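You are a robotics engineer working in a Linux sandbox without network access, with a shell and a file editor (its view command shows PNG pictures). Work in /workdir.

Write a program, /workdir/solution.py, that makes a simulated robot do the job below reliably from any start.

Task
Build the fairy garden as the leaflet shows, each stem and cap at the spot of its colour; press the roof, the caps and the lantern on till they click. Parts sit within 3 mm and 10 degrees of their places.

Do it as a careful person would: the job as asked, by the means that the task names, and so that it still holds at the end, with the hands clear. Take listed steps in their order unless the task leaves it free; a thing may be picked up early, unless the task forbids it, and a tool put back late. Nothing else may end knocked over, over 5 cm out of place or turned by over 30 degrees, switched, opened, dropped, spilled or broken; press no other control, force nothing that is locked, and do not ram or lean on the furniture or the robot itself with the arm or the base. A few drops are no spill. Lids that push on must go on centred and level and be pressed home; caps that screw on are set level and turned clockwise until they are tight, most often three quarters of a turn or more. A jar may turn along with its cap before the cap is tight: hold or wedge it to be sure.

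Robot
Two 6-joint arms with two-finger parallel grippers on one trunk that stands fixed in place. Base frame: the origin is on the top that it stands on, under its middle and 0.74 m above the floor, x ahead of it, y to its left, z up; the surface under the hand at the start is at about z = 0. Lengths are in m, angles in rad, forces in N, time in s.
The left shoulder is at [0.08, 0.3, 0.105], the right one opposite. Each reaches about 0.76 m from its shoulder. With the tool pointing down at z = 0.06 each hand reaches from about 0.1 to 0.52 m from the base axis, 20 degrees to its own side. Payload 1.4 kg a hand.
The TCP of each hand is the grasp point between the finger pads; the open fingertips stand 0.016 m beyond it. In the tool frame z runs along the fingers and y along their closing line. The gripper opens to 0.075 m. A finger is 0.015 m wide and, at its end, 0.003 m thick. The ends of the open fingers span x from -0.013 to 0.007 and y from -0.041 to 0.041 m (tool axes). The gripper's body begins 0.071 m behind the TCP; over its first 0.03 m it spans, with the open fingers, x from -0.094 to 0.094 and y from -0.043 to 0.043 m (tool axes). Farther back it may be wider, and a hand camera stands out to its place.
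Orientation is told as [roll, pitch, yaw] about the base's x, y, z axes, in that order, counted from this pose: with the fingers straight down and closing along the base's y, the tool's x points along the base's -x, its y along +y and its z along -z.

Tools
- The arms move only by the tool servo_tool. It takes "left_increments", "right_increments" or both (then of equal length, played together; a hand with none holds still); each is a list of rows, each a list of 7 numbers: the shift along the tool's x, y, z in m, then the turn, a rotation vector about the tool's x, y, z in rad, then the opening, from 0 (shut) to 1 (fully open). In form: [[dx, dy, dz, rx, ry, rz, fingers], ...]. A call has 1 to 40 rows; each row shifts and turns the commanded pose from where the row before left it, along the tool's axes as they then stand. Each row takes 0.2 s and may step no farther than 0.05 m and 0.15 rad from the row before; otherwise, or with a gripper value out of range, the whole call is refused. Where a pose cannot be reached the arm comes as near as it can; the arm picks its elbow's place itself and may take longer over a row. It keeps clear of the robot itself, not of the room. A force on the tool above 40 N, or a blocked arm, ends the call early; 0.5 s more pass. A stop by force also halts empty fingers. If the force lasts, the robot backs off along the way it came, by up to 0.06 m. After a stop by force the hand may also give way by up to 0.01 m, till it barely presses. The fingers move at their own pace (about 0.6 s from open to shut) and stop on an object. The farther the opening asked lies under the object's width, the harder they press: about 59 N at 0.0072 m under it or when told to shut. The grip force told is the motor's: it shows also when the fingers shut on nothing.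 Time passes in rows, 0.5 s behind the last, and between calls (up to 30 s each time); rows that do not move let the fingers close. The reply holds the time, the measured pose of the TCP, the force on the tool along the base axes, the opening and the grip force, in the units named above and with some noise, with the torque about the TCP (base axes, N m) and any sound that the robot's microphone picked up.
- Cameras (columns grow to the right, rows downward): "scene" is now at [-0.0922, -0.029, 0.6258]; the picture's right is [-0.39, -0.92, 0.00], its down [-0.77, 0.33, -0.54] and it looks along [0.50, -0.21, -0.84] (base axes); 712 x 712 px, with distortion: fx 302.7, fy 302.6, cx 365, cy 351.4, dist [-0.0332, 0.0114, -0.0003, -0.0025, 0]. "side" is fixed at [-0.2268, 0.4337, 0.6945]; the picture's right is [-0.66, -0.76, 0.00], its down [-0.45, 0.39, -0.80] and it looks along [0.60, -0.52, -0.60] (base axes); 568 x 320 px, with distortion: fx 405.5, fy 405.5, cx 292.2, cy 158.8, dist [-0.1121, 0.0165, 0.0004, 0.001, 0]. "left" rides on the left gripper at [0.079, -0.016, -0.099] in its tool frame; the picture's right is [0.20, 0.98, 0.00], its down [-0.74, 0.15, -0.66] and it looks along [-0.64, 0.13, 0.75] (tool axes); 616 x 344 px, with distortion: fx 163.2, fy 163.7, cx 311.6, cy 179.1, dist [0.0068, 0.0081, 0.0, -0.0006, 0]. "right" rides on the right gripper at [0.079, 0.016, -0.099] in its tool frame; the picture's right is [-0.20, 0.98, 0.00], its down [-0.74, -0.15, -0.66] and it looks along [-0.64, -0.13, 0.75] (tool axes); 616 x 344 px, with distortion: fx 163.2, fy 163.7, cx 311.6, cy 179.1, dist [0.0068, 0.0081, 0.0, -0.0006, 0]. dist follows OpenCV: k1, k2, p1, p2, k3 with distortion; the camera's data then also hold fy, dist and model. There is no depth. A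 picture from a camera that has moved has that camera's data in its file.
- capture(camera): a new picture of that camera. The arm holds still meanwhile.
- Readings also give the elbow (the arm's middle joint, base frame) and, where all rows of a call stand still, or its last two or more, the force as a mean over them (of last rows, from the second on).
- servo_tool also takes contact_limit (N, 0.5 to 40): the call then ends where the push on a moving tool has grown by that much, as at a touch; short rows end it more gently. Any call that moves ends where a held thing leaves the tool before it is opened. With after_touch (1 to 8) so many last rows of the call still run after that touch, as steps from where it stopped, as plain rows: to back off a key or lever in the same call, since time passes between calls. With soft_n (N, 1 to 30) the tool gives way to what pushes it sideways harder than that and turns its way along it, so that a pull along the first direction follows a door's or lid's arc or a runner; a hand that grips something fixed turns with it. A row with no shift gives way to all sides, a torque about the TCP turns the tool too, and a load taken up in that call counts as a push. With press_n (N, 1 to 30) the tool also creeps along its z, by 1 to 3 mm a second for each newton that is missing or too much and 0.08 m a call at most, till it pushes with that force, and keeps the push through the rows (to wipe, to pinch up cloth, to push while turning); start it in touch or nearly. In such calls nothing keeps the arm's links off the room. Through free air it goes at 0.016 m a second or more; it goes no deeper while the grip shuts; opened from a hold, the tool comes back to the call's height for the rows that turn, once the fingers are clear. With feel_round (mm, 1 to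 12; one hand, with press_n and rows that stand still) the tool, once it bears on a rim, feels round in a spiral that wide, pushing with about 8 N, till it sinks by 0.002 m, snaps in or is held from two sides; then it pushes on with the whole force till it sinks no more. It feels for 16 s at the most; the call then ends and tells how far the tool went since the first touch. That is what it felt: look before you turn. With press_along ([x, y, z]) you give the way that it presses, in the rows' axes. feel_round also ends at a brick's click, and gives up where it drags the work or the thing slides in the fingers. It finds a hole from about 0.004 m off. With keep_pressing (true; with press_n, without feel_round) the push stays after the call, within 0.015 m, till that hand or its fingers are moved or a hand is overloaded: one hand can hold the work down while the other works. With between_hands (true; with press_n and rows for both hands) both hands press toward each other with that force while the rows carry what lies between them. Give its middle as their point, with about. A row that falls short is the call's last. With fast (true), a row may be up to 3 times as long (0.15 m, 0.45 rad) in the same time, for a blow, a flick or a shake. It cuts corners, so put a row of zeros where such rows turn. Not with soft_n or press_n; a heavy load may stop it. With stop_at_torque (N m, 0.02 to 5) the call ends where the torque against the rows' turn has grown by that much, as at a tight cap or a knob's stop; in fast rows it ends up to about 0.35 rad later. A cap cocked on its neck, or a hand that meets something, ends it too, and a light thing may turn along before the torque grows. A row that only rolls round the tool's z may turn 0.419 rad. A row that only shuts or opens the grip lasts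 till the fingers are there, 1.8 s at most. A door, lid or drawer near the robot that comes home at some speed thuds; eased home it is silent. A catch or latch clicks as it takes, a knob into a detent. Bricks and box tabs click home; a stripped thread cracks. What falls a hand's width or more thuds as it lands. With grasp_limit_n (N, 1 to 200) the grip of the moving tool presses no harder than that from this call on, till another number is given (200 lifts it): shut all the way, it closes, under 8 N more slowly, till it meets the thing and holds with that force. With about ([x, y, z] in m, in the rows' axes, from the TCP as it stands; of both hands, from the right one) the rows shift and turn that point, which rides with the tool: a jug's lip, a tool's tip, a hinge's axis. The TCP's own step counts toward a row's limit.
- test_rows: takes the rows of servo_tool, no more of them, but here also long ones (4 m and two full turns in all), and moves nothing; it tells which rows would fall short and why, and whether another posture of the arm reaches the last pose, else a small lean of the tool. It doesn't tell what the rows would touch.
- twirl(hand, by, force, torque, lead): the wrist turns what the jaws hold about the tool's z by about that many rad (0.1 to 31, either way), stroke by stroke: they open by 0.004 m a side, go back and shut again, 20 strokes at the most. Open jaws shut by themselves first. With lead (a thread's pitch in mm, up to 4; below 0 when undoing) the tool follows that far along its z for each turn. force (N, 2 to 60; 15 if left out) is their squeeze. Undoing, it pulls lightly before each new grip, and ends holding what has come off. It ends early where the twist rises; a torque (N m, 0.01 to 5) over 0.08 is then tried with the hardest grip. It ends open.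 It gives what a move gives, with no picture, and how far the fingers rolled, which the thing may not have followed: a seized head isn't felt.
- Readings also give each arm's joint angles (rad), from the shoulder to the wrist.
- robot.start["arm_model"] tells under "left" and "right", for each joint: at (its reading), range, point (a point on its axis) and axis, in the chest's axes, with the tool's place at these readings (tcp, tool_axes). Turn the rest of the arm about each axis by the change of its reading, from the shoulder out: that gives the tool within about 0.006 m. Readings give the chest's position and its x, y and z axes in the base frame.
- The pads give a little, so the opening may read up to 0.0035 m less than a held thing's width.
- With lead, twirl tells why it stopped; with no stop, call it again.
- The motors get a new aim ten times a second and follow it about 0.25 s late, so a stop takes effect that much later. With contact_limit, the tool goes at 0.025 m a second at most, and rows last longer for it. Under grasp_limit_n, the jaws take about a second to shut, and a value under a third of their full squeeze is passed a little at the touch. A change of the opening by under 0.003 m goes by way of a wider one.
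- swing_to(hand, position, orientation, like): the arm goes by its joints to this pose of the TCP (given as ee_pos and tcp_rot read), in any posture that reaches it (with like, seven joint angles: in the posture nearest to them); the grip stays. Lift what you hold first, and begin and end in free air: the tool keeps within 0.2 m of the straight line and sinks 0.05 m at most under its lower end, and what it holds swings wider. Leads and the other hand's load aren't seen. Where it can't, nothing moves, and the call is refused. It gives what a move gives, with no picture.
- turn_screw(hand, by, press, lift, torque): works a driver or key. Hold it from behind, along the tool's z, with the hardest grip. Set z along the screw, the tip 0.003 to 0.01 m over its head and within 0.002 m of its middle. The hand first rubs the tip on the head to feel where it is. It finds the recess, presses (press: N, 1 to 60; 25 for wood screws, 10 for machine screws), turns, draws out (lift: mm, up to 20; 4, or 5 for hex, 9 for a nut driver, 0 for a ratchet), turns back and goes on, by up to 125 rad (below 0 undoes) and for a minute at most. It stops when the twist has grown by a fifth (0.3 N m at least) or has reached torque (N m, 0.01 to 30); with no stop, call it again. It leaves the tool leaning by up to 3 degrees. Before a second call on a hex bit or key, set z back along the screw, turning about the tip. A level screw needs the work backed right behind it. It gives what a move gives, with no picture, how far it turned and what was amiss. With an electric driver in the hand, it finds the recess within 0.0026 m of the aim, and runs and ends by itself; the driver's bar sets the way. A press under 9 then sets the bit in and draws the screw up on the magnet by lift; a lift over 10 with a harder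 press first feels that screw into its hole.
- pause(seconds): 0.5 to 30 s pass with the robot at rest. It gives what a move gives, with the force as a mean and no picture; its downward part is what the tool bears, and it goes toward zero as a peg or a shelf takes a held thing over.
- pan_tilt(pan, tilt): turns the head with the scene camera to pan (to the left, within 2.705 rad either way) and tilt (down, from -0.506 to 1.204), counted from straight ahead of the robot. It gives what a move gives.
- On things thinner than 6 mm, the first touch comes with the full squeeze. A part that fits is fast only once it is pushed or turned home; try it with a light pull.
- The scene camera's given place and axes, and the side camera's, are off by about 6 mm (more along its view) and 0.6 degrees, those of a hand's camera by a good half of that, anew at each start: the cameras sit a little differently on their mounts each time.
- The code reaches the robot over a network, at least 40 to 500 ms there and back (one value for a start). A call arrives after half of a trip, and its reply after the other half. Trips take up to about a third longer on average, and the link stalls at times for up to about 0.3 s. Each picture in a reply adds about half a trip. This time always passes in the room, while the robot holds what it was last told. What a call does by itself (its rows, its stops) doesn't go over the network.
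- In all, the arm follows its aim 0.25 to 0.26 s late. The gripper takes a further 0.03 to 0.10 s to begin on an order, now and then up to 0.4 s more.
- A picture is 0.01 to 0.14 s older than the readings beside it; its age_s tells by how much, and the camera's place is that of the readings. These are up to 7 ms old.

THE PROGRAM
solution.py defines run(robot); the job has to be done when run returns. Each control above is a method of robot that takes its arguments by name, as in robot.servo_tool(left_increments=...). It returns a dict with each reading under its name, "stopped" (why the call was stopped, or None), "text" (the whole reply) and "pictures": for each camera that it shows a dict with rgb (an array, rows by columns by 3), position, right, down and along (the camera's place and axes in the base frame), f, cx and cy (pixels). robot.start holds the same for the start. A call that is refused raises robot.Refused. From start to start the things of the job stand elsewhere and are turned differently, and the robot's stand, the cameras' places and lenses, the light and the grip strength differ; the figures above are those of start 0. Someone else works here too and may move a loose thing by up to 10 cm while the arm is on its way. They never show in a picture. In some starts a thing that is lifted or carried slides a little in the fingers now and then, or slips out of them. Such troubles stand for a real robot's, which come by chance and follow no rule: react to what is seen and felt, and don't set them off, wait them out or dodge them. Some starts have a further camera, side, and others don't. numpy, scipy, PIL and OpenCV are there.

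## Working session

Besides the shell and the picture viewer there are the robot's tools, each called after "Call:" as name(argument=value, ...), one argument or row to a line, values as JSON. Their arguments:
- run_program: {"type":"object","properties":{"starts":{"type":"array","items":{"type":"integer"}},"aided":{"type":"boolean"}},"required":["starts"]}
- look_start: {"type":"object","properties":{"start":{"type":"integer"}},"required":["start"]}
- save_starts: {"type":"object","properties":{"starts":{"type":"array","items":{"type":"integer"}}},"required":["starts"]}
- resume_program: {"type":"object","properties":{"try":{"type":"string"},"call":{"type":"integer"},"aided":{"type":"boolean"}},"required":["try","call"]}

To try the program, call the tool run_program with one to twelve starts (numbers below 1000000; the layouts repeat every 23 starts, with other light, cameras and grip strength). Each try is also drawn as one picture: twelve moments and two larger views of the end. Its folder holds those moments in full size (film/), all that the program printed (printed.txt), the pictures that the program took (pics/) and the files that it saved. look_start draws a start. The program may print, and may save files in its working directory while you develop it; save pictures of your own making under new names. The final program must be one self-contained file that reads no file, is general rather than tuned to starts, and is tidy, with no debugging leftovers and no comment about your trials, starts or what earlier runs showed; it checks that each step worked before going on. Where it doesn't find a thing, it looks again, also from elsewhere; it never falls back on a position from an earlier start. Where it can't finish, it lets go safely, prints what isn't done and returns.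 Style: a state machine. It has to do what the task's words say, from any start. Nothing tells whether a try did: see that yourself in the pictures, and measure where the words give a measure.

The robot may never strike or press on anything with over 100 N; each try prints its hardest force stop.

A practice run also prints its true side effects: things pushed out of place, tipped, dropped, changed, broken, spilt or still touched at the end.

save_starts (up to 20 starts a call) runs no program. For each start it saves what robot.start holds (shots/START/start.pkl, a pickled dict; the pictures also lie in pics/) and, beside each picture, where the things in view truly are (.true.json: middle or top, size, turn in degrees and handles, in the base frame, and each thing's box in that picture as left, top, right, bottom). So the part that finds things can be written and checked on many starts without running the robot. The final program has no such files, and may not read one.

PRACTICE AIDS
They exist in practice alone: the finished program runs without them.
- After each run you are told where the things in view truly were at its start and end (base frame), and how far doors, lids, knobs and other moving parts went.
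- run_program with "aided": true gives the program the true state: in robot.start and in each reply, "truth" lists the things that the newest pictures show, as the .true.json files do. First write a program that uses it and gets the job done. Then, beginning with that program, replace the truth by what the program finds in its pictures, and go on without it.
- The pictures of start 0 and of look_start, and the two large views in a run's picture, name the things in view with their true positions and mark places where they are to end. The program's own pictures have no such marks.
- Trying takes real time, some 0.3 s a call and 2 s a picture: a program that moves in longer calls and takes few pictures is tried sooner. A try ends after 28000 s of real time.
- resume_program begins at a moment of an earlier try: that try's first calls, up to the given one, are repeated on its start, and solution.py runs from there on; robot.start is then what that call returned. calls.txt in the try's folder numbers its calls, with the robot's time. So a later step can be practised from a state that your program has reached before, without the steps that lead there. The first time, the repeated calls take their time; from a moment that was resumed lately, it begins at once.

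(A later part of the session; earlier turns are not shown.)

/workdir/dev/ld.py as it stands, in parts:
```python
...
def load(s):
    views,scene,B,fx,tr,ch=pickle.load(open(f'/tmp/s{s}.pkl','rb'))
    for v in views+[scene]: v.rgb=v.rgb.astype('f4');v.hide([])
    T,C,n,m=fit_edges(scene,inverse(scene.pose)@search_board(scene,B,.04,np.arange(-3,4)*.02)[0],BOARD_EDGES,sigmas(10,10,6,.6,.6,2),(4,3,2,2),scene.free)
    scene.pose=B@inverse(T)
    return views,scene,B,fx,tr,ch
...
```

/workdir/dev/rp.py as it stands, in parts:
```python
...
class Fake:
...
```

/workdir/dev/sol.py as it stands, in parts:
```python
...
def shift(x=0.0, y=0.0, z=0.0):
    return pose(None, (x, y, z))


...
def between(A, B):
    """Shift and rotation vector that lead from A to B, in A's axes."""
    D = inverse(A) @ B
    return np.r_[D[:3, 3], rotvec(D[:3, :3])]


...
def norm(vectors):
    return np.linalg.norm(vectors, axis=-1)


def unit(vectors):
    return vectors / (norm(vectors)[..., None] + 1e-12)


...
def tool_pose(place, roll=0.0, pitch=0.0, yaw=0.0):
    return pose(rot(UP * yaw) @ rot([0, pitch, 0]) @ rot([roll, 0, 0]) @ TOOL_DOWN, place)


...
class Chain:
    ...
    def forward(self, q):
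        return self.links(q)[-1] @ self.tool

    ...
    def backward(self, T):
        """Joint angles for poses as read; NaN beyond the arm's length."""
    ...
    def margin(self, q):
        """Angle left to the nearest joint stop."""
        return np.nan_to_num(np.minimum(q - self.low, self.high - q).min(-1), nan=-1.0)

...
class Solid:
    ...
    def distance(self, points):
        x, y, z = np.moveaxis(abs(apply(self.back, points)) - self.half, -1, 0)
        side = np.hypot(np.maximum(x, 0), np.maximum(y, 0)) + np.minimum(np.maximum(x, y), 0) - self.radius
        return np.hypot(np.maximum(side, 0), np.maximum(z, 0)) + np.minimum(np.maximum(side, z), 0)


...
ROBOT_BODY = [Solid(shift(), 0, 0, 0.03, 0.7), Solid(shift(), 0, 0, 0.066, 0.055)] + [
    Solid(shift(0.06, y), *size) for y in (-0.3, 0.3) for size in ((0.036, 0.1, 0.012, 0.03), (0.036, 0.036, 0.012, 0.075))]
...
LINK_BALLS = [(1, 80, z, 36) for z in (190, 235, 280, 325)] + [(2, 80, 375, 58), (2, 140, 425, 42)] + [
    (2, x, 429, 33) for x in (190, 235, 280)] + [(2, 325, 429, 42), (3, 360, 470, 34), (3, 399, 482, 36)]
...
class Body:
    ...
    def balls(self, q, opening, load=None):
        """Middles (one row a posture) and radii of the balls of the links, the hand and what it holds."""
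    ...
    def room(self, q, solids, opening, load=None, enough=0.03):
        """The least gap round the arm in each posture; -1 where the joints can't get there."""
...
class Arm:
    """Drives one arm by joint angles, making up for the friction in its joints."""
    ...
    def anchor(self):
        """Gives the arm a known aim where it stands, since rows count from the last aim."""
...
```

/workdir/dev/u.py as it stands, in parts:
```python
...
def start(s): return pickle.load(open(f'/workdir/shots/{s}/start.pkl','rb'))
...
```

```bash
cd /workdir && cat src/36_kit.py src/38_parts.py src/40_findboard.py src/42_room.py src/44_search.py; cat dev/rec.py; cat build.sh
```

```text
# ---------------------------------------------------------------- the kit

BORE = [(0, 0, None), (3.6, 0, "hole")]


def painted(paint, *profile):
    return [(radius, height, paint) for radius, height in profile]


def peg(foot, length=7):
    return painted("brass", (3, foot + length - 1), (2, foot + length), (0, foot + length))


def windows(radius, height, *degrees):
    profile = [(6, 0, None), (6, 0.8, "frame"), (4.7, 0.8, "frame"), (0, 0.8, "pane")]
    return [face for angle in degrees for face in boss(profile, radius, height, angle)]


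def door_shape():
    across, up = circle(20)[10::-1].T * 11.9
    return Shape(slab(across, 0, 27 + up, -2.3, 2.3, "teal"), boss([(1.9, 0, None), (0, 0.6, "brass")], 2.3, 21, 0))


def tea_light_shape():
    return Shape(lathe(painted("white", (0, 0), (16, 0), (17, 1), (17, 15), (16, 16), (2, 16))
                       + painted("flame", (3.7, 22.5), (2, 29), (0, 33))))


def lower_storey_shape():
    wall = lathe(painted("cream", (22.1, 0), (25.5, 0), (27.8, 8), (27.6, 20), (27.3, 28), (25.8, 46), (22.1, 46))
                 + painted("cream inside", (22.1, 28), (22.1, 20), (22.1, 0)), 32)
    middles = np.array([corners.mean(0) for corners, _ in wall])
    doorway = (middles[:, 1] < 0) & (np.hypot(middles[:, 0], np.maximum(middles[:, 2] - 17, 0)) < 9.5)
    return Shape([face for face, gap in zip(wall, doorway) if not gap], windows(26.8, 28, -70, 70))


def upper_storey_shape():
    return Shape(lathe(painted("pink inside", (17, 0), (20.5, 0), (21, 7))
                       + painted("pink", (25.7, 7), (23.8, 22), (23.3, 37), (17, 37))
                       + painted("pink inside", (17, 0)), 32), windows(23.4, 24, 0, 120, 240))


def roof_shape():
    return Shape(lathe(painted("cream", (0, 0), (16.4, 0), (16.4, 8))
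                       + painted("red", (38, 8), (41.2, 13), (39.8, 17), (35.3, 24), (29, 30), (20, 34.7), (9.2, 39.3))
                       + painted("stone", (9.2, 56), (3, 56)) + peg(56, 8), 32))


def chimney_pot_shape():
    return Shape(lathe(BORE + painted("clay", (8.3, 0), (8.3, 3), (7.4, 4), (7, 15), (8.3, 16), (8.3, 20), (5.5, 20))
                       + painted("clay inside", (5.5, 12), (0, 12)), 16))


def stem_shape(top, colour):
    return Shape(lathe(BORE + painted("cream", (9.3, 0), (11, 4), (7.3, 14), (7.2, top - 5.6))
                       + painted(colour, (7.2, top - 2.2)) + painted("cream", (6.8, top), (3, top)) + peg(top), 16))


def lamp_post_shape():
    return Shape(lathe(BORE + painted("iron", (11.3, 0), (11.3, 2.7), (6.9, 9.5), (5.5, 16), (5.3, 54), (6.7, 56),
                                      (6.7, 58), (3, 58)) + peg(58), 16))


def cap_shape(radius, colour):
    dome = circle(20)[:6] * (radius, 0.75 * radius) + (0, 8)
    return Shape(lathe(BORE + painted(colour, (radius - 1, 0), (radius, 1), *dome)))


def lantern_shape():
    body = lathe(BORE + painted("iron", (9.8, 0), (9.8, 3), (9.4, 3)) + painted("pane", (9.4, 16))
                 + painted("iron", (11.2, 16), (11.2, 18), (1.3, 26.4), (0, 26.4)), 6)
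    bar = slab([8.8, 10.2], 3, 16, -0.5, 0.5, "iron")
    return Shape(body + [(apply(flat(0, 0, np.radians(angle)), corners), paint)
                         for angle in range(30, 360, 60) for corners, paint in bar])


def stump_shape():
    return Shape(lathe(BORE + painted("bark", (14.9, 0), (13.2, 6.5), (12.7, 20), (11.9, 20)) + painted("sawn", (0, 20))))


def bridge_shape():
    def arch(x):
        return 19.9 - 7.8 * (x / 28) ** 2

    x = np.linspace(-27.8, 27.8, 11)
    deck = slab(x, arch(x) - 1.8, arch(x), -10, 10, "wood")
    feet = slab([-28, -18], 0, 11, -10, 10, "stone") + slab([18, 28], 0, 11, -10, 10, "stone")
    rails = []
    for y in (-9.1, 9.1):
        rails += slab(x, arch(x) + 9.2, arch(x) + 10.8, y - 0.8, y + 0.8, "rail")
        for post in range(-26, 27, 13):
            rails += slab([post - 0.8, post + 0.8], arch(post), arch(post) + 9.2, y - 0.8, y + 0.8, "rail")
    return Shape(deck + feet, rails)


def fence_shape():
    faces = []
    for x in np.arange(-2, 3) * 9.45:
        faces += slab([x - 2.8, x, x + 2.8], 0, [28.3, 31.2, 28.3], -2.3, 2.3, "white")
    for x in np.arange(-2, 2) * 9.45:
        faces += slab([x + 2.8, x + 6.65], 0, 8, -2.3, 2.3, "white") + slab([x + 2.8, x + 6.65], 19, 22, -1, 1, "white")
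    return Shape(faces)



def rack_shape():
    block = slab(np.linspace(-73, 73, 9), 0, 13, -34, 34, "rack")
    return Shape([(apply(flat(0, 0, np.pi / 2), corners), paint) for corners, paint in block])

# ---------------------------------------------------------------- the parts and their places

ALL_ROUND = range(0, 360, 15)
SLOT_DEPTH = 7
RACK_HALF, RACK_FLOOR, RACK_TOP = (0.034, 0.073), 0.005, 0.013
RACK_SLOTS = [shift(0, y, RACK_FLOOR) for y in (-0.06, -0.02, 0.02, 0.06)]
RACK = rack_shape()

# The share of a picture's contrast that a part's plain shape explains, where it is not about 0.62.
USUAL_FITS = {"lamp post": 0.8, "stump": 0.78, "upper storey": 0.75, "tea light": 0.72, "bridge": 0.7, "lantern": 0.68,
              "short stem": 0.52, "door": 0.5, "fence": 0.5}


class Part:
    """One part of the kit, and what is known of it.

    place: x, y and height over the lawn of its underside, once it is seated.
    lead: how far above that it first meets its peg, ring or slot.
    grips: the turns (degrees) in which the fingers may close on it, its width there, and the fingertips' height.
    period: the turn (degrees) after which it looks the same; 0 if it is round.
    """

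    def __init__(self, name, shape, paints, place, lead, grips, period=0, on=None, clicks=False, racked=False):
        self.name, self.shape, self.paints, self.grips = name, shape, paints, grips
        self.goal = shift(place[0] * MM, place[1] * MM, (LAWN + place[2]) * MM)
        self.lead, self.period, self.on, self.clicks, self.racked = lead * MM, period, on, clicks, racked
        corners = shape.corners.reshape(-1, 3)
        self.cloud = corners[np.unique((corners / 0.005).round(), axis=0, return_index=True)[1]]
        self.height, self.radius = corners[:, 2].max(), norm(corners[:, :2]).max()
        self.flat_sided = racked or period == 180
        self.usual_fit = USUAL_FITS.get(name, 0.62)
        self.middle = UP * self.height / 2
        self.play = 0.0006 if self.flat_sided or place[:2] == COTTAGE and self.radius > 0.01 else 0.001
        self.pose = self.last_place = self.seat = None
        self.turn_known, self.failures = False, []

    def lose(self):
        if self.pose is not None:
            self.last_place = self.pose[:3, 3] * [1, 1, 0]
        self.pose = self.seat = None

    def solids(self, T):
        if self.flat_sided:
            return [Solid(T, *self.shape.corners.max((0, 1))[:2], 0, self.height)]
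        heights, radii = self.shape.corners[..., 2], norm(self.shape.corners[..., :2])
        slim = radii[heights > 0.6 * self.height].max()
        return [Solid(T, 0, 0, self.radius, heights[radii > slim + MM].max(initial=0) + 0.004), Solid(T, 0, 0, slim, self.height)]


def kit():
    """The parts in the leaflet's order."""
    def round_grip(width, tips):
        return [(ALL_ROUND, width, tips)]

    door = Part("door", door_shape(), ["teal"], (*DOOR_SLOT, -SLOT_DEPTH), SLOT_DEPTH,
                [((90, 270), 23.8, 13), ((0, 180), 4.6, 25)], period=360, racked=True)
    light = Part("tea light", tea_light_shape(), ["white", "flame"], (*COTTAGE, 0), 6, round_grip(34, 7.5))
    lower = Part("lower storey", lower_storey_shape(), ["cream", "cream inside"], (*COTTAGE, 0), 6,
                 round_grip(55, 18), period=360)
    upper = Part("upper storey", upper_storey_shape(), ["pink", "pink inside"], (*COTTAGE, 39), 7,
                 round_grip(48, 17), period=360, on=lower)
    roof = Part("roof", roof_shape(), ["red"], (*COTTAGE, 70), 7, round_grip(18.4, 42), on=upper, clicks=True)
    pot = Part("chimney pot", chimney_pot_shape(), ["clay", "clay inside"], (*COTTAGE, 126), 8, round_grip(16.6, 4), on=roof)
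    post = Part("lamp post", lamp_post_shape(), ["iron"], (*SPOTS["black"], 0), 10, round_grip(13, 30))
    stems, tops = [], [Part("lantern", lantern_shape(), ["iron", "pane"], (*SPOTS["black"], 58), 7,
                            [(range(0, 360, 60), 19.4, 4)], period=60, on=post, clicks=True)]
    for size, top, colour, radius in (("tall", 52, "purple", 20), ("medium", 38, "yellow", 17.5), ("short", 24, "blue", 15)):
        stems.append(Part(size + " stem", stem_shape(top, colour), ["cream", "brass"], (*SPOTS[colour], 0), 10, round_grip(15, top / 2)))
        tops.append(Part(colour + " cap", cap_shape(radius, colour), [colour], (*SPOTS[colour], top), 7,
                         round_grip(2 * radius, 1.5), on=stems[-1], clicks=True))
    stump = Part("stump", stump_shape(), ["bark", "sawn"], (*SPOTS["brown"], 0), 10, round_grip(26.5, 6))
    bridge = Part("bridge", bridge_shape(), ["wood", "rail"], (*np.mean(BRIDGE_SLOTS, 0), -SLOT_DEPTH), SLOT_DEPTH,
                  [((0, 180), 20, 12), ((90, 270), 56, 3)], period=180)
    fences = [Part("fence", fence_shape(), ["white"], (*slot, -SLOT_DEPTH), SLOT_DEPTH,
                   [((0, 180), 4.6, 15), ((90, 270), 43.4, 13)], period=180, racked=True) for slot in FENCE_SLOTS]
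    return [door, light, lower, upper, roof, pot, post, *stems, *tops, stump, bridge, *fences]

def plan_view(view, frame, xs, ys, z, image):
    """An image of the view, redrawn on the grid xs (rows) by ys (columns) of a level plane in a frame."""
    grid = np.stack(np.broadcast_arrays(xs[:, None], ys[None], z), -1)
    points = apply(inverse(view.pose) @ frame, grid)
    return sample(image, np.where(points[..., 2:] > 0.02, view.pixels(points), -9))


def lawn_share(rgb):
    red, green, blue = cv2.split(rgb)
    return np.clip((green - np.maximum(red, blue)) / (green + 0.05) * 8 - 0.5, 0, 1)


def search_board(view, guess, reach, turns):
    """The board's pose on the table near a guess, by its pattern of green, and how well that fits."""
    cell, rim = 2.0, 14
    half = ((BOARD_HALF + rim) / cell).astype(int)
    lawn = np.zeros(2 * half + 1, np.float32)
    for i, (outline, _) in enumerate(board_outlines()):
        cv2.fillPoly(lawn, [((outline / cell + half)[:, ::-1] * 16).astype(np.int32)], float(i == 0), shift=4)
    lawn = np.where(lawn > 0.5, 0.5, -1.0).astype(np.float32)
    pad = int(reach / MM / cell)
    xs, ys = (np.arange(-n - pad, n + pad + 1) * cell * MM for n in half)
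    image = np.dstack([(2 * lawn_share(view.rgb) - 1) * view.free, view.free])
    best = (-np.inf, guess, 0.0)
    for turn in turns:
        frame = guess @ flat(0, 0, turn)
        green, shown = cv2.split(plan_view(view, frame, xs, ys, LAWN * MM, image))
        scores = cv2.matchTemplate(green, lawn, cv2.TM_CCORR)
        i, j = np.unravel_index(scores.argmax(), scores.shape)
        if scores[i, j] > best[0]:
            most = (shown[i:i + len(lawn), j:j + lawn.shape[1]] * abs(lawn)).sum()
            best = scores[i, j], frame @ shift((i - pad) * cell * MM, (j - pad) * cell * MM), scores[i, j] / (most + 50)
    return best[1:]



# ---------------------------------------------------------------- the room

class Solid:
    """An obstacle: a box that stands on the pose T, swollen sideways by `radius`."""

    def __init__(self, T, half_x, half_y, radius, top, bottom=0.0):
        self.pose = T @ shift(z=(top + bottom) / 2)
        self.back = inverse(self.pose)
        self.half, self.radius = np.array([half_x, half_y, (top - bottom) / 2]), radius
        self.extent = abs(T[:3, :3]) @ (self.half + [radius, radius, 0])

    def distance(self, points):
        x, y, z = np.moveaxis(abs(apply(self.back, points)) - self.half, -1, 0)
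        side = np.hypot(np.maximum(x, 0), np.maximum(y, 0)) + np.minimum(np.maximum(x, y), 0) - self.radius
        return np.hypot(np.maximum(side, 0), np.maximum(z, 0)) + np.minimum(np.maximum(side, z), 0)


def distances(points, solids, reach):
    """How far each point lies from the nearest solid or the table, up to `reach` (one value a column)."""
    result = np.minimum(points[..., 2], reach)
    low, high = points.min(0) - reach[:, None], points.max(0) + reach[:, None]
    for solid in solids:
        near = ((low < solid.pose[:3, 3] + solid.extent) & (high > solid.pose[:3, 3] - solid.extent)).all(1)
        if near.any():
            result[:, near] = np.minimum(result[:, near], solid.distance(points[:, near]))
    return result


ROBOT_BODY = [Solid(shift(), 0, 0, 0.03, 0.7), Solid(shift(), 0, 0, 0.066, 0.055)] + [
    Solid(shift(0.06, y), *size) for y in (-0.3, 0.3) for size in ((0.036, 0.1, 0.012, 0.03), (0.036, 0.036, 0.012, 0.075))]
POST = [np.c_[0.03 * circle(16), z + np.arange(16) % 2 * 0.05] for z in np.arange(0, 0.3, 0.04)]

LEAFLET_LEAN = pose(rot([0, -1.1, 0]))
LEAFLET_LAWNS = np.array([(220, 152), (202, 45), (198, -58), (194, -160), (118, -50), (118, -150),
                          (35, 154), (34, 52), (40, -50), (44, -150)])


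def scan(view, image, points, weights, xs, ys, yaws):
    """The pose on the table at which the weighted points gather the most from an image, and that sum."""
    places = np.stack(np.meshgrid(xs, ys, 0.0), -1).reshape(-1, 1, 3)
    scores = np.array([sample(image, view.project(places + apply(flat(0, 0, yaw), points))) @ weights for yaw in yaws])
    turn, place = np.unravel_index(scores.argmax(), scores.shape)
    return flat(*places[place, 0, :2], yaws[turn]), scores.max()


def find_leaflet(view, board):
    """The leaning leaflet behind the garden base, found by the lawns that are drawn on it."""
    offsets = np.array([(0, -25), (0, 5), (0, 25), (0, -51), (0, 51), (40, 0)])
    points = apply(LEAFLET_LEAN, np.pad((LEAFLET_LAWNS[:, None] + offsets).reshape(-1, 2), ((0, 0), (0, 1))) * MM)
    weights = np.tile([1, 1, 1, -0.5, -0.5, -2], len(LEAFLET_LAWNS)) / 30
    image = blur(lawn_share(view.rgb), 2) * view.free
    T, span = shift(board[0, 3] + 0.27, board[1, 3]), np.linspace(-1, 1, 25)
    for reach in (0.18, 0.03):
        T, score = scan(view, image, points, weights, T[0, 3] + span * reach, T[1, 3] + span * reach,
                        yaw_of(T) + span[::2] * 2 * reach)
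    return T if score > 0.05 else None


def find_wall(view, board):
    """The wall or table edge on the right, found by the dark seam at its foot."""
    light = np.log(view.rgb.mean(2) + 0.02)
    image = np.clip(light - cv2.medianBlur(np.uint8(np.clip(light * 80 + 200, 0, 255)), 15) / 80 + 2.5, -0.1, 0.03)
    image = np.float32(image * cv2.erode(view.free * (light > -1.0), np.ones((5, 5))))
    points = np.linspace((-0.3, 0, 0), (0.3, 0, 0), 100)
    T, score = scan(view, image, points, np.full(100, -0.01), [0.25], board[1, 3] - np.arange(0.2, 0.8, 0.002),
                    np.linspace(-0.1, 0.1, 21))
    return T if score > 0.015 else None


# ---------------------------------------------------------------- searching the table

LEVELS = 40
COLOURS = (np.indices([LEVELS] * 3).reshape(3, -1).T + 0.5) * 1.3 / LEVELS


def likeness(paint, darkest=0.6, brightest=1.15):
    """How well each of the COLOURS passes for a paint, lit more or less."""
    paint = np.array(paint)
    light = np.clip(COLOURS @ paint / (paint @ paint), darkest, brightest)[:, None]
    tint = unit((paint - paint.mean() + 1e-6) @ CONTRAST)
    gap = (COLOURS - light * paint) @ CONTRAST
    along = gap @ tint
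    return 1 / (1 + (along / (0.035 + 0.25 * np.ptp(paint))) ** 2 + ((gap ** 2).sum(1) - along ** 2) / (0.035 + 0.08 * np.ptp(paint)) ** 2) ** 2


TABLE_LIKENESS = likeness((1, 1, 1), 0.45, 1.3)


class Search:
    """The colours that several views show at a grid of places over the table."""

    CELL = 0.004
    HEIGHTS = np.array([0.004, 0.010, 0.016, 0.024, 0.034, 0.046, 0.07, 0.1])

    def __init__(self, views, board):
        self.xs, self.ys = np.arange(0.0, 0.68, self.CELL), board[1, 3] + np.arange(-0.46, 0.56, self.CELL)
        self.places = np.stack(np.broadcast_arrays(self.xs[:, None], self.ys, 0.0), -1)
        self.views, self.pixels, self.colours = views, [], []
        for view in views:
            points = apply(inverse(view.pose), self.places + self.HEIGHTS[:, None, None, None] * UP)
            self.pixels.append(np.float32(np.where(points[..., 2:] > 0.02, view.pixels(points), -9)))
            index = np.uint16(np.clip([sample(view.rgb * (LEVELS / 1.3), pixels) for pixels in self.pixels[-1]], 0, LEVELS - 1))
            self.colours.append((index[..., 0] * LEVELS + index[..., 1]) * LEVELS + index[..., 2])
        self.colours = np.array(self.colours)
        self.weigh()

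    def weigh(self):
        """Lets each view count where it is near, looks down steeply and shows no known thing."""
        weights = []
        for view, layers in zip(self.views, self.pixels):
            away = norm(self.places - view.pose[:3, 3])
            free = np.array([sample(view.free, pixels) for pixels in layers]) > 0.99
            weights.append(free * np.float32(view.pose[2, 3] / away / (1 + (away / view.focal[0] / 0.002) ** 4)))
        self.weights = np.array(weights)

    def share(self, values):
        """The mean, over the views, of a value that is given for each colour."""
        return (np.float32(values)[self.colours] * self.weights).sum(0) / (self.weights.sum(0) + 0.05)

    def painted(self, paints):
        own = np.max([likeness(PAINTS[paint]) for paint in paints], 0)
        return self.share(own / (own + TABLE_LIKENESS + 0.04))

    def clear_of(self, solids, gap):
        points = self.places.reshape(1, -1, 3) + UP * 0.01
        return np.all([solid.distance(points) > gap for solid in solids], 0).reshape(self.places.shape[:2])

    def candidates(self, part, allowed, count):
        """The places where the part's paints stand out most."""
        share = self.painted(part.paints)[self.HEIGHTS < part.height - 0.002].mean(0)
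        size = part.radius / self.CELL
        score = (blur(share, 0.6 * size) - 0.7 * blur(share, 1.3 * size + 2)) * allowed
        peaks = np.argwhere((score == ndimage.maximum_filter(score, int(size) * 2 + 3)) & (score > 0.06))
        return [self.places[tuple(peak)] for peak in sorted(peaks, key=lambda peak: -score[tuple(peak)])[:count]]

    def rack(self):
        """About the wooden rack's pose, or None."""
        wood = self.painted(["rack"])[1]
        offsets = np.pad(np.indices((53, 53)).transpose(1, 2, 0) - 26, ((0, 0), (0, 0), (0, 1))) * self.CELL
        best = 0.15, None
        for yaw in np.radians(np.arange(-180, 0, 3)):
            outside = Solid(flat(0, 0, yaw), *RACK_HALF, 0, 1, -1).distance(offsets)
            inner, outer = np.clip(0.5 - outside / self.CELL, 0, 1), np.clip(4 - outside / self.CELL, 0, 1)
            scores = cv2.filter2D(wood, -1, inner / inner.sum() - (outer - inner) / (outer - inner).sum())
            if scores.max() > best[0]:
                best = scores.max(), flat(*self.places.reshape(-1, 3)[scores.argmax(), :2], yaw)
        return best[1]

    def strangers(self, allowed):
        """Solids round whatever else stands on the table."""
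        filled = (self.share(np.minimum(3 * TABLE_LIKENESS, 1)) < 0.2) & ((self.weights > 0.02).sum(0) > 1) & allowed
        solids = []
        for layer, top in zip(np.logical_and.accumulate(filled), [*self.HEIGHTS[1:], 0.12]):
            layer = cv2.morphologyEx(np.uint8(layer), cv2.MORPH_OPEN, np.ones((3, 3)))
            for outline in cv2.findContours(layer.T.copy(), cv2.RETR_EXTERNAL, cv2.CHAIN_APPROX_SIMPLE)[0]:
                middle, size, degrees = cv2.minAreaRect(outline)
                T = flat(*self.places[0, 0, :2] + np.array(middle) * self.CELL, np.radians(degrees))
                solids.append(Solid(T, *(np.array(size) + 1) * self.CELL / 2, 0, top))
        return solids

# dev tail: records every call (without pixels) so that a try can be replayed offline
import pickle as _pk,time as _tm,traceback as _tb
_run=run;_CAP=2000
class Recorder:
    def __init__(s,robot):
        s.r=robot;s.start=robot.start;s.Refused=robot.Refused;s.f=open('rec.pkl','wb');s.n=0;s.put('start',{},robot.start)
    def put(s,name,kw,r):
        r=dict(r);r['pictures']={k:{a:b for a,b in p.items() if a!='rgb'} for k,p in (r.get('pictures') or {}).items()}
        _pk.dump((s.n,name,kw,r),s.f);s.f.flush();s.n+=1
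        if r.get('clock',0)>_CAP: raise TimeoutError()
    def __getattr__(s,name):
        def f(**kw):
            try: r=getattr(s.r,name)(**kw)
            except s.Refused as e: s.put(name,kw,dict(refused=str(e),text=str(e),stopped=None));raise
            s.put(name,kw,r);return r
        return f
def LOG(tag,**k): _pk.dump(dict(k,tag=tag,call=_R.n-1),_L);_L.flush()
def run(robot):
    globals()['_L']=open('log.pkl','wb')
    t=_tm.process_time();R=Recorder(robot);globals()['_R']=R
    try: _run(R)
    except TimeoutError: print('cap')
    except Exception: print(_tb.format_exc()[-500:])
    print('cpu %.0f calls %d'%(_tm.process_time()-t,R.n))
#!/bin/bash
# ./build.sh            -> final solution.py (lines ending in #dev are dropped);  ./build.sh tail.py -> with a development tail
cd /workdir; (cat src/*.py; echo; echo "def LOG(*a, **k): pass") > dev/sol.py
if [ $# = 0 ]; then cat src/*.py | grep -v '#dev$' > solution.py; else cp dev/sol.py solution.py; fi
for t in "$@"; do echo >> solution.py; cat dev/$t >> solution.py; done
```

```bash
cd /workdir
cat dev/t33.py dev/job.py dev/rp.py dev/ld.py; export OMP_NUM_THREADS=1 OPENBLAS_NUM_THREADS=1; cd dev; python3 t33.py 2>&1 | cut -c1-600 | head -30
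```

```text
from tr import *
def extra(r): return ' / '.join(l for l in r['text'].split('\n') if not re.match(r'(clock|left_|right_|chest|head)',l))
if __name__=='__main__':
  for s in range(115,127):
    d=rd(s);L=log(d);k=0;seen=set()
    for n,nm,kw,r in records(d):
        if 'out of reach' in r.get('text','') or 'fall short' in r.get('text','') or 'refused' in r:
            st=[e for e in L if e['tag']=='state' and e['call']<n][-1]
            key=(st['state'],st['name'],nm)
            if key in seen and nm!='test_rows': continue
            seen.add(key);print(s,n,nm,st['state'],st['name'],extra(r)[:330])
# the Job of a recorded try at a given call (own code)
from lg import *
import types
def job(s,call,own=True):
    d=rd(s);m=types.ModuleType('m');src=open(d+'/solution.py' if own else '/workdir/dev/sol.py').read().split('# dev tail')[0];exec(compile(src,'m','exec'),m.__dict__)
    R=Replay(d,call+1,strict=True);m.print=lambda *a:None;got={}
    def L(tag,**k):
        if tag=='state': got['J']=sys._getframe(1).f_locals.get('job') or sys._getframe(1).f_locals.get('self')
    m.LOG=L;pic=m.Arm.picture;got['v']=[]
    def p(a): v=pic(a);got['v'].append(v);got['v']=got['v'][:14]+got['v'][14:][-3:];return v
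    m.Arm.picture=p
    try: m.run(R)
    except End: pass
    return got['J'],got['v'],m
# offline: replay of a recorded try, and an ideal fake robot
from u import *
import sol,os
def records(d):
    f=open(d+'/rec.pkl','rb');out=[]
    while 1:
        try: out.append(pickle.load(f))
        except Exception: return out
class End(BaseException): pass
class Replay:
    class Refused(Exception): pass
    def __init__(s,d,stop=None,strict=False):
        s.strict=strict
        s.d=d;s.rec=records(d);s.n=0;s.stop=stop;s.files={c:sorted(glob.glob(f'{d}/pics/*_{c}.png'),key=lambda f:int(f.split('/')[-1].split('_')[0])) for c in('left','right','scene','side')};s.start=s.next('start')
    def next(s,name):
        if s.n>=len(s.rec) or s.n==s.stop: raise End()
        n,nm,kw,r=s.rec[s.n]
        if nm!=name:
            if s.strict: print('diverged at',n,nm,name);raise End()
            if name!='capture': return s.lastr
            s.n+=1;return s.next(name)
        if 'clock' in r and 'left_opening' in r: s.lastr=r
        s.n+=1;r=dict(r);r['pictures']={c:dict(p,rgb=cv2.imread(s.files[c].pop(0))[...,::-1]) for c,p in r['pictures'].items()};return r
    def __getattr__(s,name): return lambda **kw:s.next(name)
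class Fake:
    class Refused(Exception): pass
    def __init__(s,k):
        s.start=start(k);s.r=dict(s.start,stopped=None,text='');s.ch={h:sol.Chain(h,s.start['arm_model'][h]['range']) for h in('left','right')}
        s.T={h:s.ch[h].forward(np.delete(s.start[h+'_joint angles'],2)) for h in s.ch};s.M={h:sol.inverse(s.T[h])@sol.View(s.start['pictures'][h]).told for h in s.ch};s.t=0
    def rep(s):
        for h,T in s.T.items():
            s.r[h+'_joint angles']=np.insert(s.ch[h].backward(T),2,0);s.r[h+'_ee_pos']=T[:3,3];s.r[h+'_tcp_rot']=Rot.from_matrix(T[:3,:3]@sol.TOOL_DOWN).as_euler('xyz')
        return dict(s.r)
    def swing_to(s,hand,position,orientation,like): s.T[hand]=sol.tool_pose(position,*orientation);return s.rep()
    def servo_tool(s,**kw):
        for h in s.T:
            for r in kw.get(h+'_increments',[]): s.T[h]=s.T[h]@sol.step(np.array(r[:6]));s.t+=.2
        s.t+=.8;return s.rep()
    def capture(s,camera):
        p=dict(s.start['pictures'][camera])
        if camera in s.T: C=s.T[camera]@s.M[camera];p.update(position=C[:3,3],right=C[:3,0],down=C[:3,1],along=C[:3,2],rgb=p['rgb']*0+128)
        return dict(pictures={camera:p})
def trace(d,side='right'):
    """per motion call: n, name, options, aims (joint), q before, reply"""
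    rec=records(d);ch=sol.Chain(side,rec[0][3]['arm_model'][side]['range']);out=[];T=None;q0=None
    for n,nm,kw,r in rec:
        if side+'_joint angles' not in r: continue
        q=np.delete(r[side+'_joint angles'],2)
        if nm=='swing_to' and kw['hand']==side: T=sol.tool_pose(kw['position'],*kw['orientation'])
        if nm=='servo_tool' and side+'_increments' in kw:
            A=[]
            for row in kw[side+'_increments']: T=T@sol.step(np.array(row[:6]).round(4));A.append(ch.backward(T))
            out.append(dict(n=n,kw=kw,aims=np.array(A),q0=q0,q=q,r=r,tau=ch.jacobian(q).T@np.r_[r[side+'_contact_force'],r[side+'_moment']]))
        q0=q
    return out,ch
from rp import *
from sol import *
import time
S=(92,94,95,98,99,100,101,105,108,109)
NM={'door':'cottage door','tea light':'electric tea light','roof':'cottage roof','stump':'tree stump','bridge':'little bridge','fence':'picket fence'}
def load(s):
    views,scene,B,fx,tr,ch=pickle.load(open(f'/tmp/s{s}.pkl','rb'))
    for v in views+[scene]: v.rgb=v.rgb.astype('f4');v.hide([])
    T,C,n,m=fit_edges(scene,inverse(scene.pose)@search_board(scene,B,.04,np.arange(-3,4)*.02)[0],BOARD_EDGES,sigmas(10,10,6,.6,.6,2),(4,3,2,2),scene.free)
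    scene.pose=B@inverse(T)
    return views,scene,B,fx,tr,ch
def why(J,p,T,a=None,g=0,turns=None):
    a=a or J.arm;Tb=J.table;tn,w,tips=p.grips[g];sol_=Tb.known([p])+Tb.clutter
    H=np.array([[hand_on_part(t,pp,tips*MM) for t in (turns or tn)] for pp in PITCHES]);lift=max(p.height-tips*MM+.005,.025)
    q=a.solve(way_out(T@H,lift,max(HEADROOM-T[2,3],lift+.008)));r=a.body.room(q,sol_,min(.075,w*MM+.015)).min(0)
    print(np.clip(r*1000,-99,99).round().astype(int))
116 617 servo_tool press blue cap right hand out of reach, approached as far as the arm can: row 3 (row 3: the arm would meet the robot's body; short by 0.018 m and 0.07 rad) / right joints allow a turn about the tool's z of: [0.873, 0.0]
121 474 test_rows approach bridge right hand would fall short: row 3 (row 3: the arm would meet the robot's body; short by 0.006 m and 0.0 rad; another posture of the arm reaches the last pose)
121 479 test_rows approach bridge right hand would fall short: row 3 (row 3: the arm would meet the robot's body; short by 0.007 m and 0.0 rad; another posture of the arm reaches the last pose)
121 484 test_rows approach bridge right hand would fall short: row 3 (row 3: the arm would meet the robot's body; short by 0.007 m and 0.0 rad; another posture of the arm reaches the last pose)
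121 489 test_rows approach bridge right hand would fall short: row 3 (row 3: the arm would meet the robot's body; short by 0.007 m and 0.0 rad; another posture of the arm reaches the last pose)
121 534 test_rows approach fence left hand would fall short: row 5, 6, 7, 8 (row 5: joint 6 at its end (1 is at the shoulder); short by 0.263 m and 3.019 rad; another posture of the arm reaches the last pose)
121 550 test_rows approach fence left hand would fall short: row 5, 6, 7, 8 (row 5: joint 6 at its end (1 is at the shoulder); short by 0.262 m and 3.037 rad; another posture of the arm reaches the last pose)
123 507 test_rows approach yellow cap right hand would fall short: row 3 (row 3: the arm would meet the robot's body; short by 0.012 m and 0.0 rad; another posture of the arm reaches the last pose)
123 512 test_rows approach yellow cap right hand would fall short: row 3 (row 3: the arm would meet the robot's body; short by 0.01 m and 0.0 rad; another posture of the arm reaches the last pose)
123 517 test_rows approach yellow cap right hand would fall short: row 3 (row 3: the arm would meet the robot's body; short by 0.008 m and 0.0 rad; another posture of the arm reaches the last pose)
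123 522 test_rows approach yellow cap right hand would fall short: row 3 (row 3: the arm would meet the robot's body; short by 0.006 m and 0.0 rad; another posture of the arm reaches the last pose)
123 574 servo_tool press blue cap right hand out of reach, approached as far as the arm can: row 2 (row 2: the arm would meet the robot's body; short by 0.005 m and 0.017 rad) / right joints allow a turn about the tool's z of: [1.92, 0.0]
124 509 test_rows approach fence right hand would fall short: row 5, 6, 7, 8 (row 5: joint 6 at its end (1 is at the shoulder); short by 0.123 m and 1.71 rad; another posture of the arm reaches the last pose)
124 514 test_rows approach fence right hand would fall short: row 5, 6, 7, 8 (row 5: joint 6 at its end (1 is at the shoulder); short by 0.128 m and 1.78 rad; another posture of the arm reaches the last pose)
124 549 test_rows approach fence right hand would fall short: row 5, 6, 7, 8 (row 5: joint 6 at its end (1 is at the shoulder); short by 0.179 m and 2.077 rad; another posture of the arm reaches the last pose)
125 310 servo_tool press lamp post right hand out of reach, approached as far as the arm can: row 2 (row 2: the arm would meet the robot's body; short by 0.003 m and 0.017 rad) / right joints allow a turn about the tool's z of: [2.094, 0.0]
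125 600 servo_tool press blue cap right hand out of reach, approached as far as the arm can: row 2 (row 2: the arm would meet the robot's body; short by 0.007 m and 0.017 rad) / right joints allow a turn about the tool's z of: [2.094, 0.0]
126 561 servo_tool press blue cap right hand out of reach, approached as far as the arm can: row 2 (row 2: the arm would meet the robot's body; short by 0.008 m and 0.035 rad) / right joints allow a turn about the tool's z of: [2.443, -2.094] / heard: snap
126 700 test_rows approach fence right hand would fall short: row 5, 6, 7, 8 (row 5: joint 6 at its end (1 is at the shoulder); short by 0.249 m and 2.007 rad; another posture of the arm reaches the last pose)
```

```bash
cd /workdir && cat > dev/oracle.py <<'E'
import pickle as _pk,re as _re,time as _tm
def run(robot):
    arm=Arm(robot,'right');ch=arm.chain
    rng=np.random.default_rng(int(_tm.time()*1000)%100000+int(abs(robot.start['right_ee_pos'][2])*1e5))
    arm.anchor();out=[];t0=_tm.time()
    while _tm.time()-t0<300:
        n=400
        kind=rng.random(n)
        r=rng.uniform(.06,.26,n);a=rng.uniform(-2.,2.,n)
        P=np.c_[.06+r*np.cos(a),-.3+r*np.sin(a),rng.uniform(.005,.03,n)]
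        post=kind<.25
        P[post,:2]=np.c_[r*np.cos(a*.7),r*np.sin(a*.7)][post]+[.03,0]
        T=np.array([tool_pose(p,rng.normal()*.15*(rng.random()<.4),rng.uniform(-1,.65),rng.uniform(-np.pi,np.pi)) for p in P])
        ways=np.array([[shift(z=z)@t for z in np.arange(.12,-.001,-.01)] for t in T])
        Q=ch.backward(ways);ok=ch.margin(Q)>.02
        for q,o in zip(Q,ok):
            if not o[-4:].all() or _tm.time()-t0>300: continue
            first=len(o)-np.argmin(o[::-1]) if not o.all() else 0
            q=q[first:]
            g=arm.body.room(q,ROBOT_BODY,.04,enough=.06)
            mids,rad=arm.body.balls(q,.04)
            d=np.min([s.distance(mids)-rad for s in ROBOT_BODY],0)[:,len(LINK_BALLS)-3:].min(1)
            if d[0]<0 or (d.min()>.05 and rng.random()<.7): continue
            high=q[0]+[0,-.1,-.5,.3,0,0];high=np.clip(high,ch.low+.03,ch.high-.03)
            path=list(np.linspace(arm.q,high,7)[1:])+[(high+q[0])/2]+list(q)
            poses=[arm.aim,*ch.forward(np.array(path))]
            grip=float(rng.choice([.3,1.]))
            rows=[between(x,y).tolist()+[grip] for x,y in zip(poses,poses[1:])]
            try: text=robot.test_rows(right_increments=rows)['text']
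            except robot.Refused as e: text='refused '+str(e)
            out.append((np.array(path),grip,text))
    _pk.dump(out,open('oracle.pkl','wb'));print(len(out))
E
./build.sh oracle.py
```

```text
(no output)
```

Call:
run_program(
  starts=[0,1,3],
  aided=true,
)

```text
start 0: the program ran to its end; ended at 201 s after 462 calls; force stops 0; side effects: none; picture: runs/017_start0/film.png
truly, at the start (base frame, m): garden base middle [0.327, -0.189, 0.015], turned -78.0 degrees; electric tea light middle [0.139, -0.073, 0.017], turned -102.0 degrees; lower storey middle [0.286, 0.013, 0.023], turned -90.0 degrees; upper storey middle [0.38, 0.015, 0.019], turned -90.0 degrees; chimney pot middle [0.44, 0.014, 0.01], turned -62.0 degrees; cottage door middle [0.213, 0.12, 0.025], turned -99.0 degrees; picket fence middle [0.253, 0.113, 0.021], turned -99.0 degrees; picket fence middle [0.292, 0.107, 0.021], turned -99.0 degrees; picket fence middle [0.332, 0.101, 0.021], turned -99.0 degrees; tall stem middle [0.38, -0.407, 0.03], turned -107.0 degrees; medium stem middle [0.406, -0.474, 0.023], turned -66.0 degrees; short stem middle [0.419, -0.525, 0.016], turned -106.0 degrees; lamp post middle [0.428, -0.388, 0.033], turned -85.0 degrees; tree stump middle [0.489, -0.52, 0.01], turned -89.0 degrees; little bridge middle [0.151, -0.373, 0.016], turned -98.0 degrees; cottage roof middle [0.462, 0.111, 0.032], turned -76.0 degrees
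truly, at the end (base frame, m): garden base middle [0.327, -0.189, 0.015], turned -78.0 degrees; electric tea light middle [0.139, -0.073, 0.017], turned -102.0 degrees; lower storey middle [0.286, 0.013, 0.023], turned -90.0 degrees; upper storey middle [0.38, 0.015, 0.019], turned -90.0 degrees; chimney pot middle [0.44, 0.014, 0.01], turned -62.0 degrees; cottage door middle [0.213, 0.12, 0.025], turned -99.0 degrees; picket fence middle [0.253, 0.113, 0.021], turned -99.0 degrees; picket fence middle [0.292, 0.107, 0.021], turned -99.0 degrees; picket fence middle [0.332, 0.101, 0.021], turned -99.0 degrees; tall stem middle [0.38, -0.407, 0.03], turned -107.0 degrees; medium stem middle [0.406, -0.474, 0.023], turned -66.0 degrees; short stem middle [0.419, -0.525, 0.016], turned -106.0 degrees; lamp post middle [0.428, -0.388, 0.033], turned -85.0 degrees; tree stump middle [0.489, -0.52, 0.01], turned -89.0 degrees; little bridge middle [0.151, -0.373, 0.016], turned -98.0 degrees; cottage roof middle [0.462, 0.111, 0.032], turned -76.0 degrees
461

start 1: the program ran to its end; ended at 76 s after 819 calls; force stops 0; side effects: none; picture: runs/017_start1/film.png
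truly, at the start (base frame, m): garden base middle [0.259, -0.284, 0.015], turned -91.0 degrees; electric tea light middle [0.182, -0.09, 0.017], turned -99.0 degrees; lower storey middle [0.28, -0.095, 0.023], turned -92.0 degrees; upper storey middle [0.361, -0.091, 0.019], turned -115.0 degrees; chimney pot middle [0.45, -0.098, 0.01], turned -93.0 degrees; cottage door middle [0.232, -0.001, 0.025], turned -81.0 degrees; picket fence middle [0.272, 0.005, 0.021], turned -81.0 degrees; picket fence middle [0.311, 0.011, 0.021], turned -81.0 degrees; picket fence middle [0.351, 0.017, 0.021], turned -81.0 degrees; tall stem middle [0.37, -0.489, 0.03], turned -127.0 degrees; medium stem middle [0.403, -0.535, 0.023], turned -95.0 degrees; short stem middle [0.362, -0.637, 0.016], turned -128.0 degrees; lamp post middle [0.423, -0.384, 0.033], turned -59.0 degrees; tree stump middle [0.497, -0.555, 0.01], turned -98.0 degrees; little bridge middle [0.109, -0.478, 0.016], turned -95.0 degrees; cottage roof middle [0.431, 0.023, 0.032], turned -96.0 degrees
truly, at the end (base frame, m): garden base middle [0.259, -0.284, 0.015], turned -91.0 degrees; electric tea light middle [0.182, -0.09, 0.017], turned -99.0 degrees; lower storey middle [0.28, -0.095, 0.023], turned -92.0 degrees; upper storey middle [0.361, -0.091, 0.019], turned -115.0 degrees; chimney pot middle [0.45, -0.098, 0.01], turned -93.0 degrees; cottage door middle [0.232, -0.001, 0.025], turned -81.0 degrees; picket fence middle [0.272, 0.005, 0.021], turned -81.0 degrees; picket fence middle [0.311, 0.011, 0.021], turned -81.0 degrees; picket fence middle [0.351, 0.017, 0.021], turned -81.0 degrees; tall stem middle [0.37, -0.489, 0.03], turned -127.0 degrees; medium stem middle [0.403, -0.535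, 0.023], turned -95.0 degrees; short stem middle [0.362, -0.637, 0.016], turned -128.0 degrees; lamp post middle [0.423, -0.384, 0.033], turned -59.0 degrees; tree stump middle [0.497, -0.555, 0.01], turned -98.0 degrees; little bridge middle [0.109, -0.478, 0.016], turned -95.0 degrees; cottage roof middle [0.431, 0.023, 0.032], turned -96.0 degrees
818

start 3: the program ran to its end; ended at 49 s after 898 calls; force stops 0; side effects: none; picture: runs/017_start3/film.png
truly, at the start (base frame, m): garden base middle [0.307, -0.083, 0.015], turned -83.0 degrees; electric tea light middle [0.138, -0.017, 0.017], turned -118.0 degrees; lower storey middle [0.275, 0.122, 0.023], turned -88.0 degrees; upper storey middle [0.348, 0.14, 0.019], turned -91.0 degrees; chimney pot middle [0.474, 0.13, 0.01], turned -90.0 degrees; cottage door middle [0.161, 0.206, 0.025], turned -91.0 degrees; picket fence middle [0.201, 0.206, 0.021], turned -91.0 degrees; picket fence middle [0.241, 0.205, 0.021], turned -91.0 degrees; picket fence middle [0.281, 0.204, 0.021], turned -91.0 degrees; tall stem middle [0.463, -0.198, 0.03], turned -64.0 degrees; medium stem middle [0.315, -0.386, 0.023], turned -117.0 degrees; short stem middle [0.367, -0.431, 0.016], turned -81.0 degrees; lamp post middle [0.363, -0.347, 0.033], turned -126.0 degrees; tree stump middle [0.441, -0.422, 0.01], turned -64.0 degrees; little bridge middle [0.144, -0.355, 0.016], turned -115.0 degrees; cottage roof middle [0.545, 0.181, 0.032], turned -85.0 degrees
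truly, at the end (base frame, m): garden base middle [0.307, -0.083, 0.015], turned -83.0 degrees; electric tea light middle [0.138, -0.017, 0.017], turned -118.0 degrees; lower storey middle [0.275, 0.122, 0.023], turned -88.0 degrees; upper storey middle [0.348, 0.14, 0.019], turned -91.0 degrees; chimney pot middle [0.474, 0.13, 0.01], turned -90.0 degrees; cottage door middle [0.161, 0.206, 0.025], turned -91.0 degrees; picket fence middle [0.201, 0.206, 0.021], turned -91.0 degrees; picket fence middle [0.241, 0.205, 0.021], turned -91.0 degrees; picket fence middle [0.281, 0.204, 0.021], turned -91.0 degrees; tall stem middle [0.463, -0.198, 0.03], turned -64.0 degrees; medium stem middle [0.315, -0.386, 0.023], turned -117.0 degrees; short stem middle [0.367, -0.431, 0.016], turned -81.0 degrees; lamp post middle [0.363, -0.347, 0.033], turned -126.0 degrees; tree stump middle [0.441, -0.422, 0.01], turned -64.0 degrees; little bridge middle [0.144, -0.355, 0.016], turned -115.0 degrees; cottage roof middle [0.545, 0.181, 0.032], turned -85.0 degrees
897
```

```bash
cd /workdir/dev && cat > t41.py <<'E'
from ld import *
import re
def data():
    Q=[];G=[];Y=[];K=[];k=0;kinds={}
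    for s in (0,1,3):
        for path,grip,text in pickle.load(open(f'../runs/017_start{s}/oracle.pkl','rb')):
            k+=1
            m=re.search(r'fall short: row ([\d, ]+)\(row \d+: ([^;]*);',text)
            bad=[int(x) for x in m.group(1).replace(',',' ').split()] if m else []
            why=m.group(2) if m else text[:40]
            kinds[why,bool(bad) and min(bad)<=8]=kinds.get((why,bool(bad) and min(bad)<=8),0)+1
            if bad and 'body' not in why: continue
            first=min(bad) if bad else len(path)+1
            for i in range(min(first,len(path))):
                if i>=7 or (i+1==first and i>=7): Q.append(path[i]);G.append(grip);Y.append(i+1==first);K.append(k)
    return np.array(Q),np.array(G),np.array(Y),np.array(K),kinds
if __name__=='__main__':
    Q,G,Y,K,kinds=data();print(kinds,len(Y),Y.sum())
    arm=Arm(Fake(0),'right');B=arm.body;arm.chain.errors*=0
    F={}
    n=len(LINK_BALLS)
    for g in (.3,1.):
        sel=G==g
        m,r=B.balls(Q[sel],.075)
        groups={'fore':slice(6,n),'finger':slice(n,-26),'body':slice(-26,-4),'cam':slice(-4,None)}
        up=unit(m[:,1:2]-m[:,:1]);al=np.clip(((m-m[:,:1])*up).sum(2,keepdims=True),-.085,.13)
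        D={'post':ROBOT_BODY[0].distance(m),'postfoot':ROBOT_BODY[1].distance(m),'plate':ROBOT_BODY[2].distance(m),'block':ROBOT_BODY[3].distance(m),'upper':norm(m-m[:,:1]-al*up)-.04}
        for a,d in D.items():
            for b,sl in groups.items(): F.setdefault((a,b),np.zeros(len(Y)))[sel]=(d-r)[:,sl].min(1)
    for key,f in F.items(): print(key,'free min',np.percentile(f[~Y],[0,.1,1]).round(3),'bad',np.percentile(f[Y],[0,10,50]).round(3),(f[Y]<np.percentile(f[~Y],.1)).sum())
    room=B.room(Q,ROBOT_BODY,.075,enough=.06)
    best=np.min([f for k,f in F.items() if k!=('upper','fore')],0)
    keys=[k for k in F if k!=('upper','fore')];am=np.argmin([F[k] for k in keys],0)
    for i,k in enumerate(keys):
        if (Y&(am==i)).any(): print(k,(Y&(am==i)).sum(),np.percentile(best[Y&(am==i)],[0,10,50,90,100]).round(3))
E
export OMP_NUM_THREADS=1 OPENBLAS_NUM_THREADS=1; python3 t41.py
```

```text
{("the arm would meet the robot's body", False): 672, ("the arm would meet the robot's body", True): 432, ('every row is in reach', False): 1017, ('the arm would meet the other arm', True): 25, ("the arm can't take that pose from this posture", True): 16, ('joint 4 at its end (1 is at the shoulder)', True): 10, ('the arm would meet the other arm', False): 4} 17319 1067
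('post', 'fore') free min [-0.06  -0.041 -0.005] bad [-0.06   0.043  0.194] 3
('post', 'finger') free min [-0.01  -0.004  0.008] bad [-0.01   0.07   0.216] 5
('post', 'body') free min [0.001 0.001 0.008] bad [0.001 0.066 0.214] 2
('post', 'cam') free min [0.    0.    0.013] bad [0.002 0.111 0.244] 0
('postfoot', 'fore') free min [0.018 0.043 0.085] bad [0.027 0.127 0.273] 2
('postfoot', 'finger') free min [-0.014 -0.011 -0.003] bad [-0.017  0.048  0.196] 31
('postfoot', 'body') free min [-0.013  0.01   0.032] bad [-0.01   0.068  0.214] 11
('postfoot', 'cam') free min [-0.021 -0.009  0.018] bad [-0.028  0.13   0.245] 1
('plate', 'fore') free min [0.084 0.114 0.134] bad [0.095 0.145 0.19 ] 5
('plate', 'finger') free min [-0.013 -0.006  0.004] bad [-0.01   0.016  0.051] 5
('plate', 'body') free min [-0.011  0.023  0.043] bad [0.021 0.065 0.107] 2
('plate', 'cam') free min [-0.021 -0.014  0.01 ] bad [-0.007  0.064  0.141] 0
('block', 'fore') free min [0.06  0.086 0.118] bad [0.085 0.134 0.171] 2
('block', 'finger') free min [-0.     0.005  0.018] bad [-0.015  0.007  0.032] 94
('block', 'body') free min [0.015 0.025 0.037] bad [0.012 0.047 0.08 ] 17
('block', 'cam') free min [-0.011 -0.004  0.012] bad [-0.007  0.03   0.112] 4
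('upper', 'fore') free min [-0.007  0.005  0.018] bad [0.012 0.03  0.04 ] 0
('upper', 'finger') free min [0.004 0.007 0.011] bad [-0.046 -0.018  0.015] 401
('upper', 'body') free min [0.001 0.01  0.022] bad [-0.034  0.006  0.032] 150
('upper', 'cam') free min [-0.027 -0.023 -0.016] bad [-0.051 -0.023  0.04 ] 106
('post', 'fore') 31 [-0.06  -0.032 -0.002  0.019  0.065]
('post', 'finger') 4 [-0.01  -0.009 -0.004  0.003  0.005]
('post', 'body') 4 [0.003 0.003 0.005 0.007 0.008]
('post', 'cam') 1 [0.009 0.009 0.009 0.009 0.009]
('postfoot', 'finger') 44 [-0.017 -0.015 -0.013 -0.001  0.014]
('postfoot', 'body') 2 [-0.01  -0.009 -0.005 -0.     0.001]
('postfoot', 'cam') 4 [-0.028 -0.023  0.003  0.039  0.048]
('plate', 'finger') 108 [-0.01  -0.004  0.01   0.021  0.035]
('plate', 'body') 2 [0.03  0.03  0.032 0.034 0.034]
('plate', 'cam') 19 [-0.007 -0.004  0.001  0.005  0.008]
('block', 'finger') 7 [0.007 0.01  0.014 0.021 0.022]
('block', 'body') 2 [0.015 0.016 0.016 0.017 0.017]
('block', 'cam') 9 [-0.007 -0.006  0.     0.005  0.014]
('upper', 'finger') 446 [-0.046 -0.028 -0.001  0.01   0.025]
('upper', 'body') 40 [-0.033 -0.022  0.002  0.015  0.026]
('upper', 'cam') 344 [-0.051 -0.029 -0.017 -0.002  0.017]
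```

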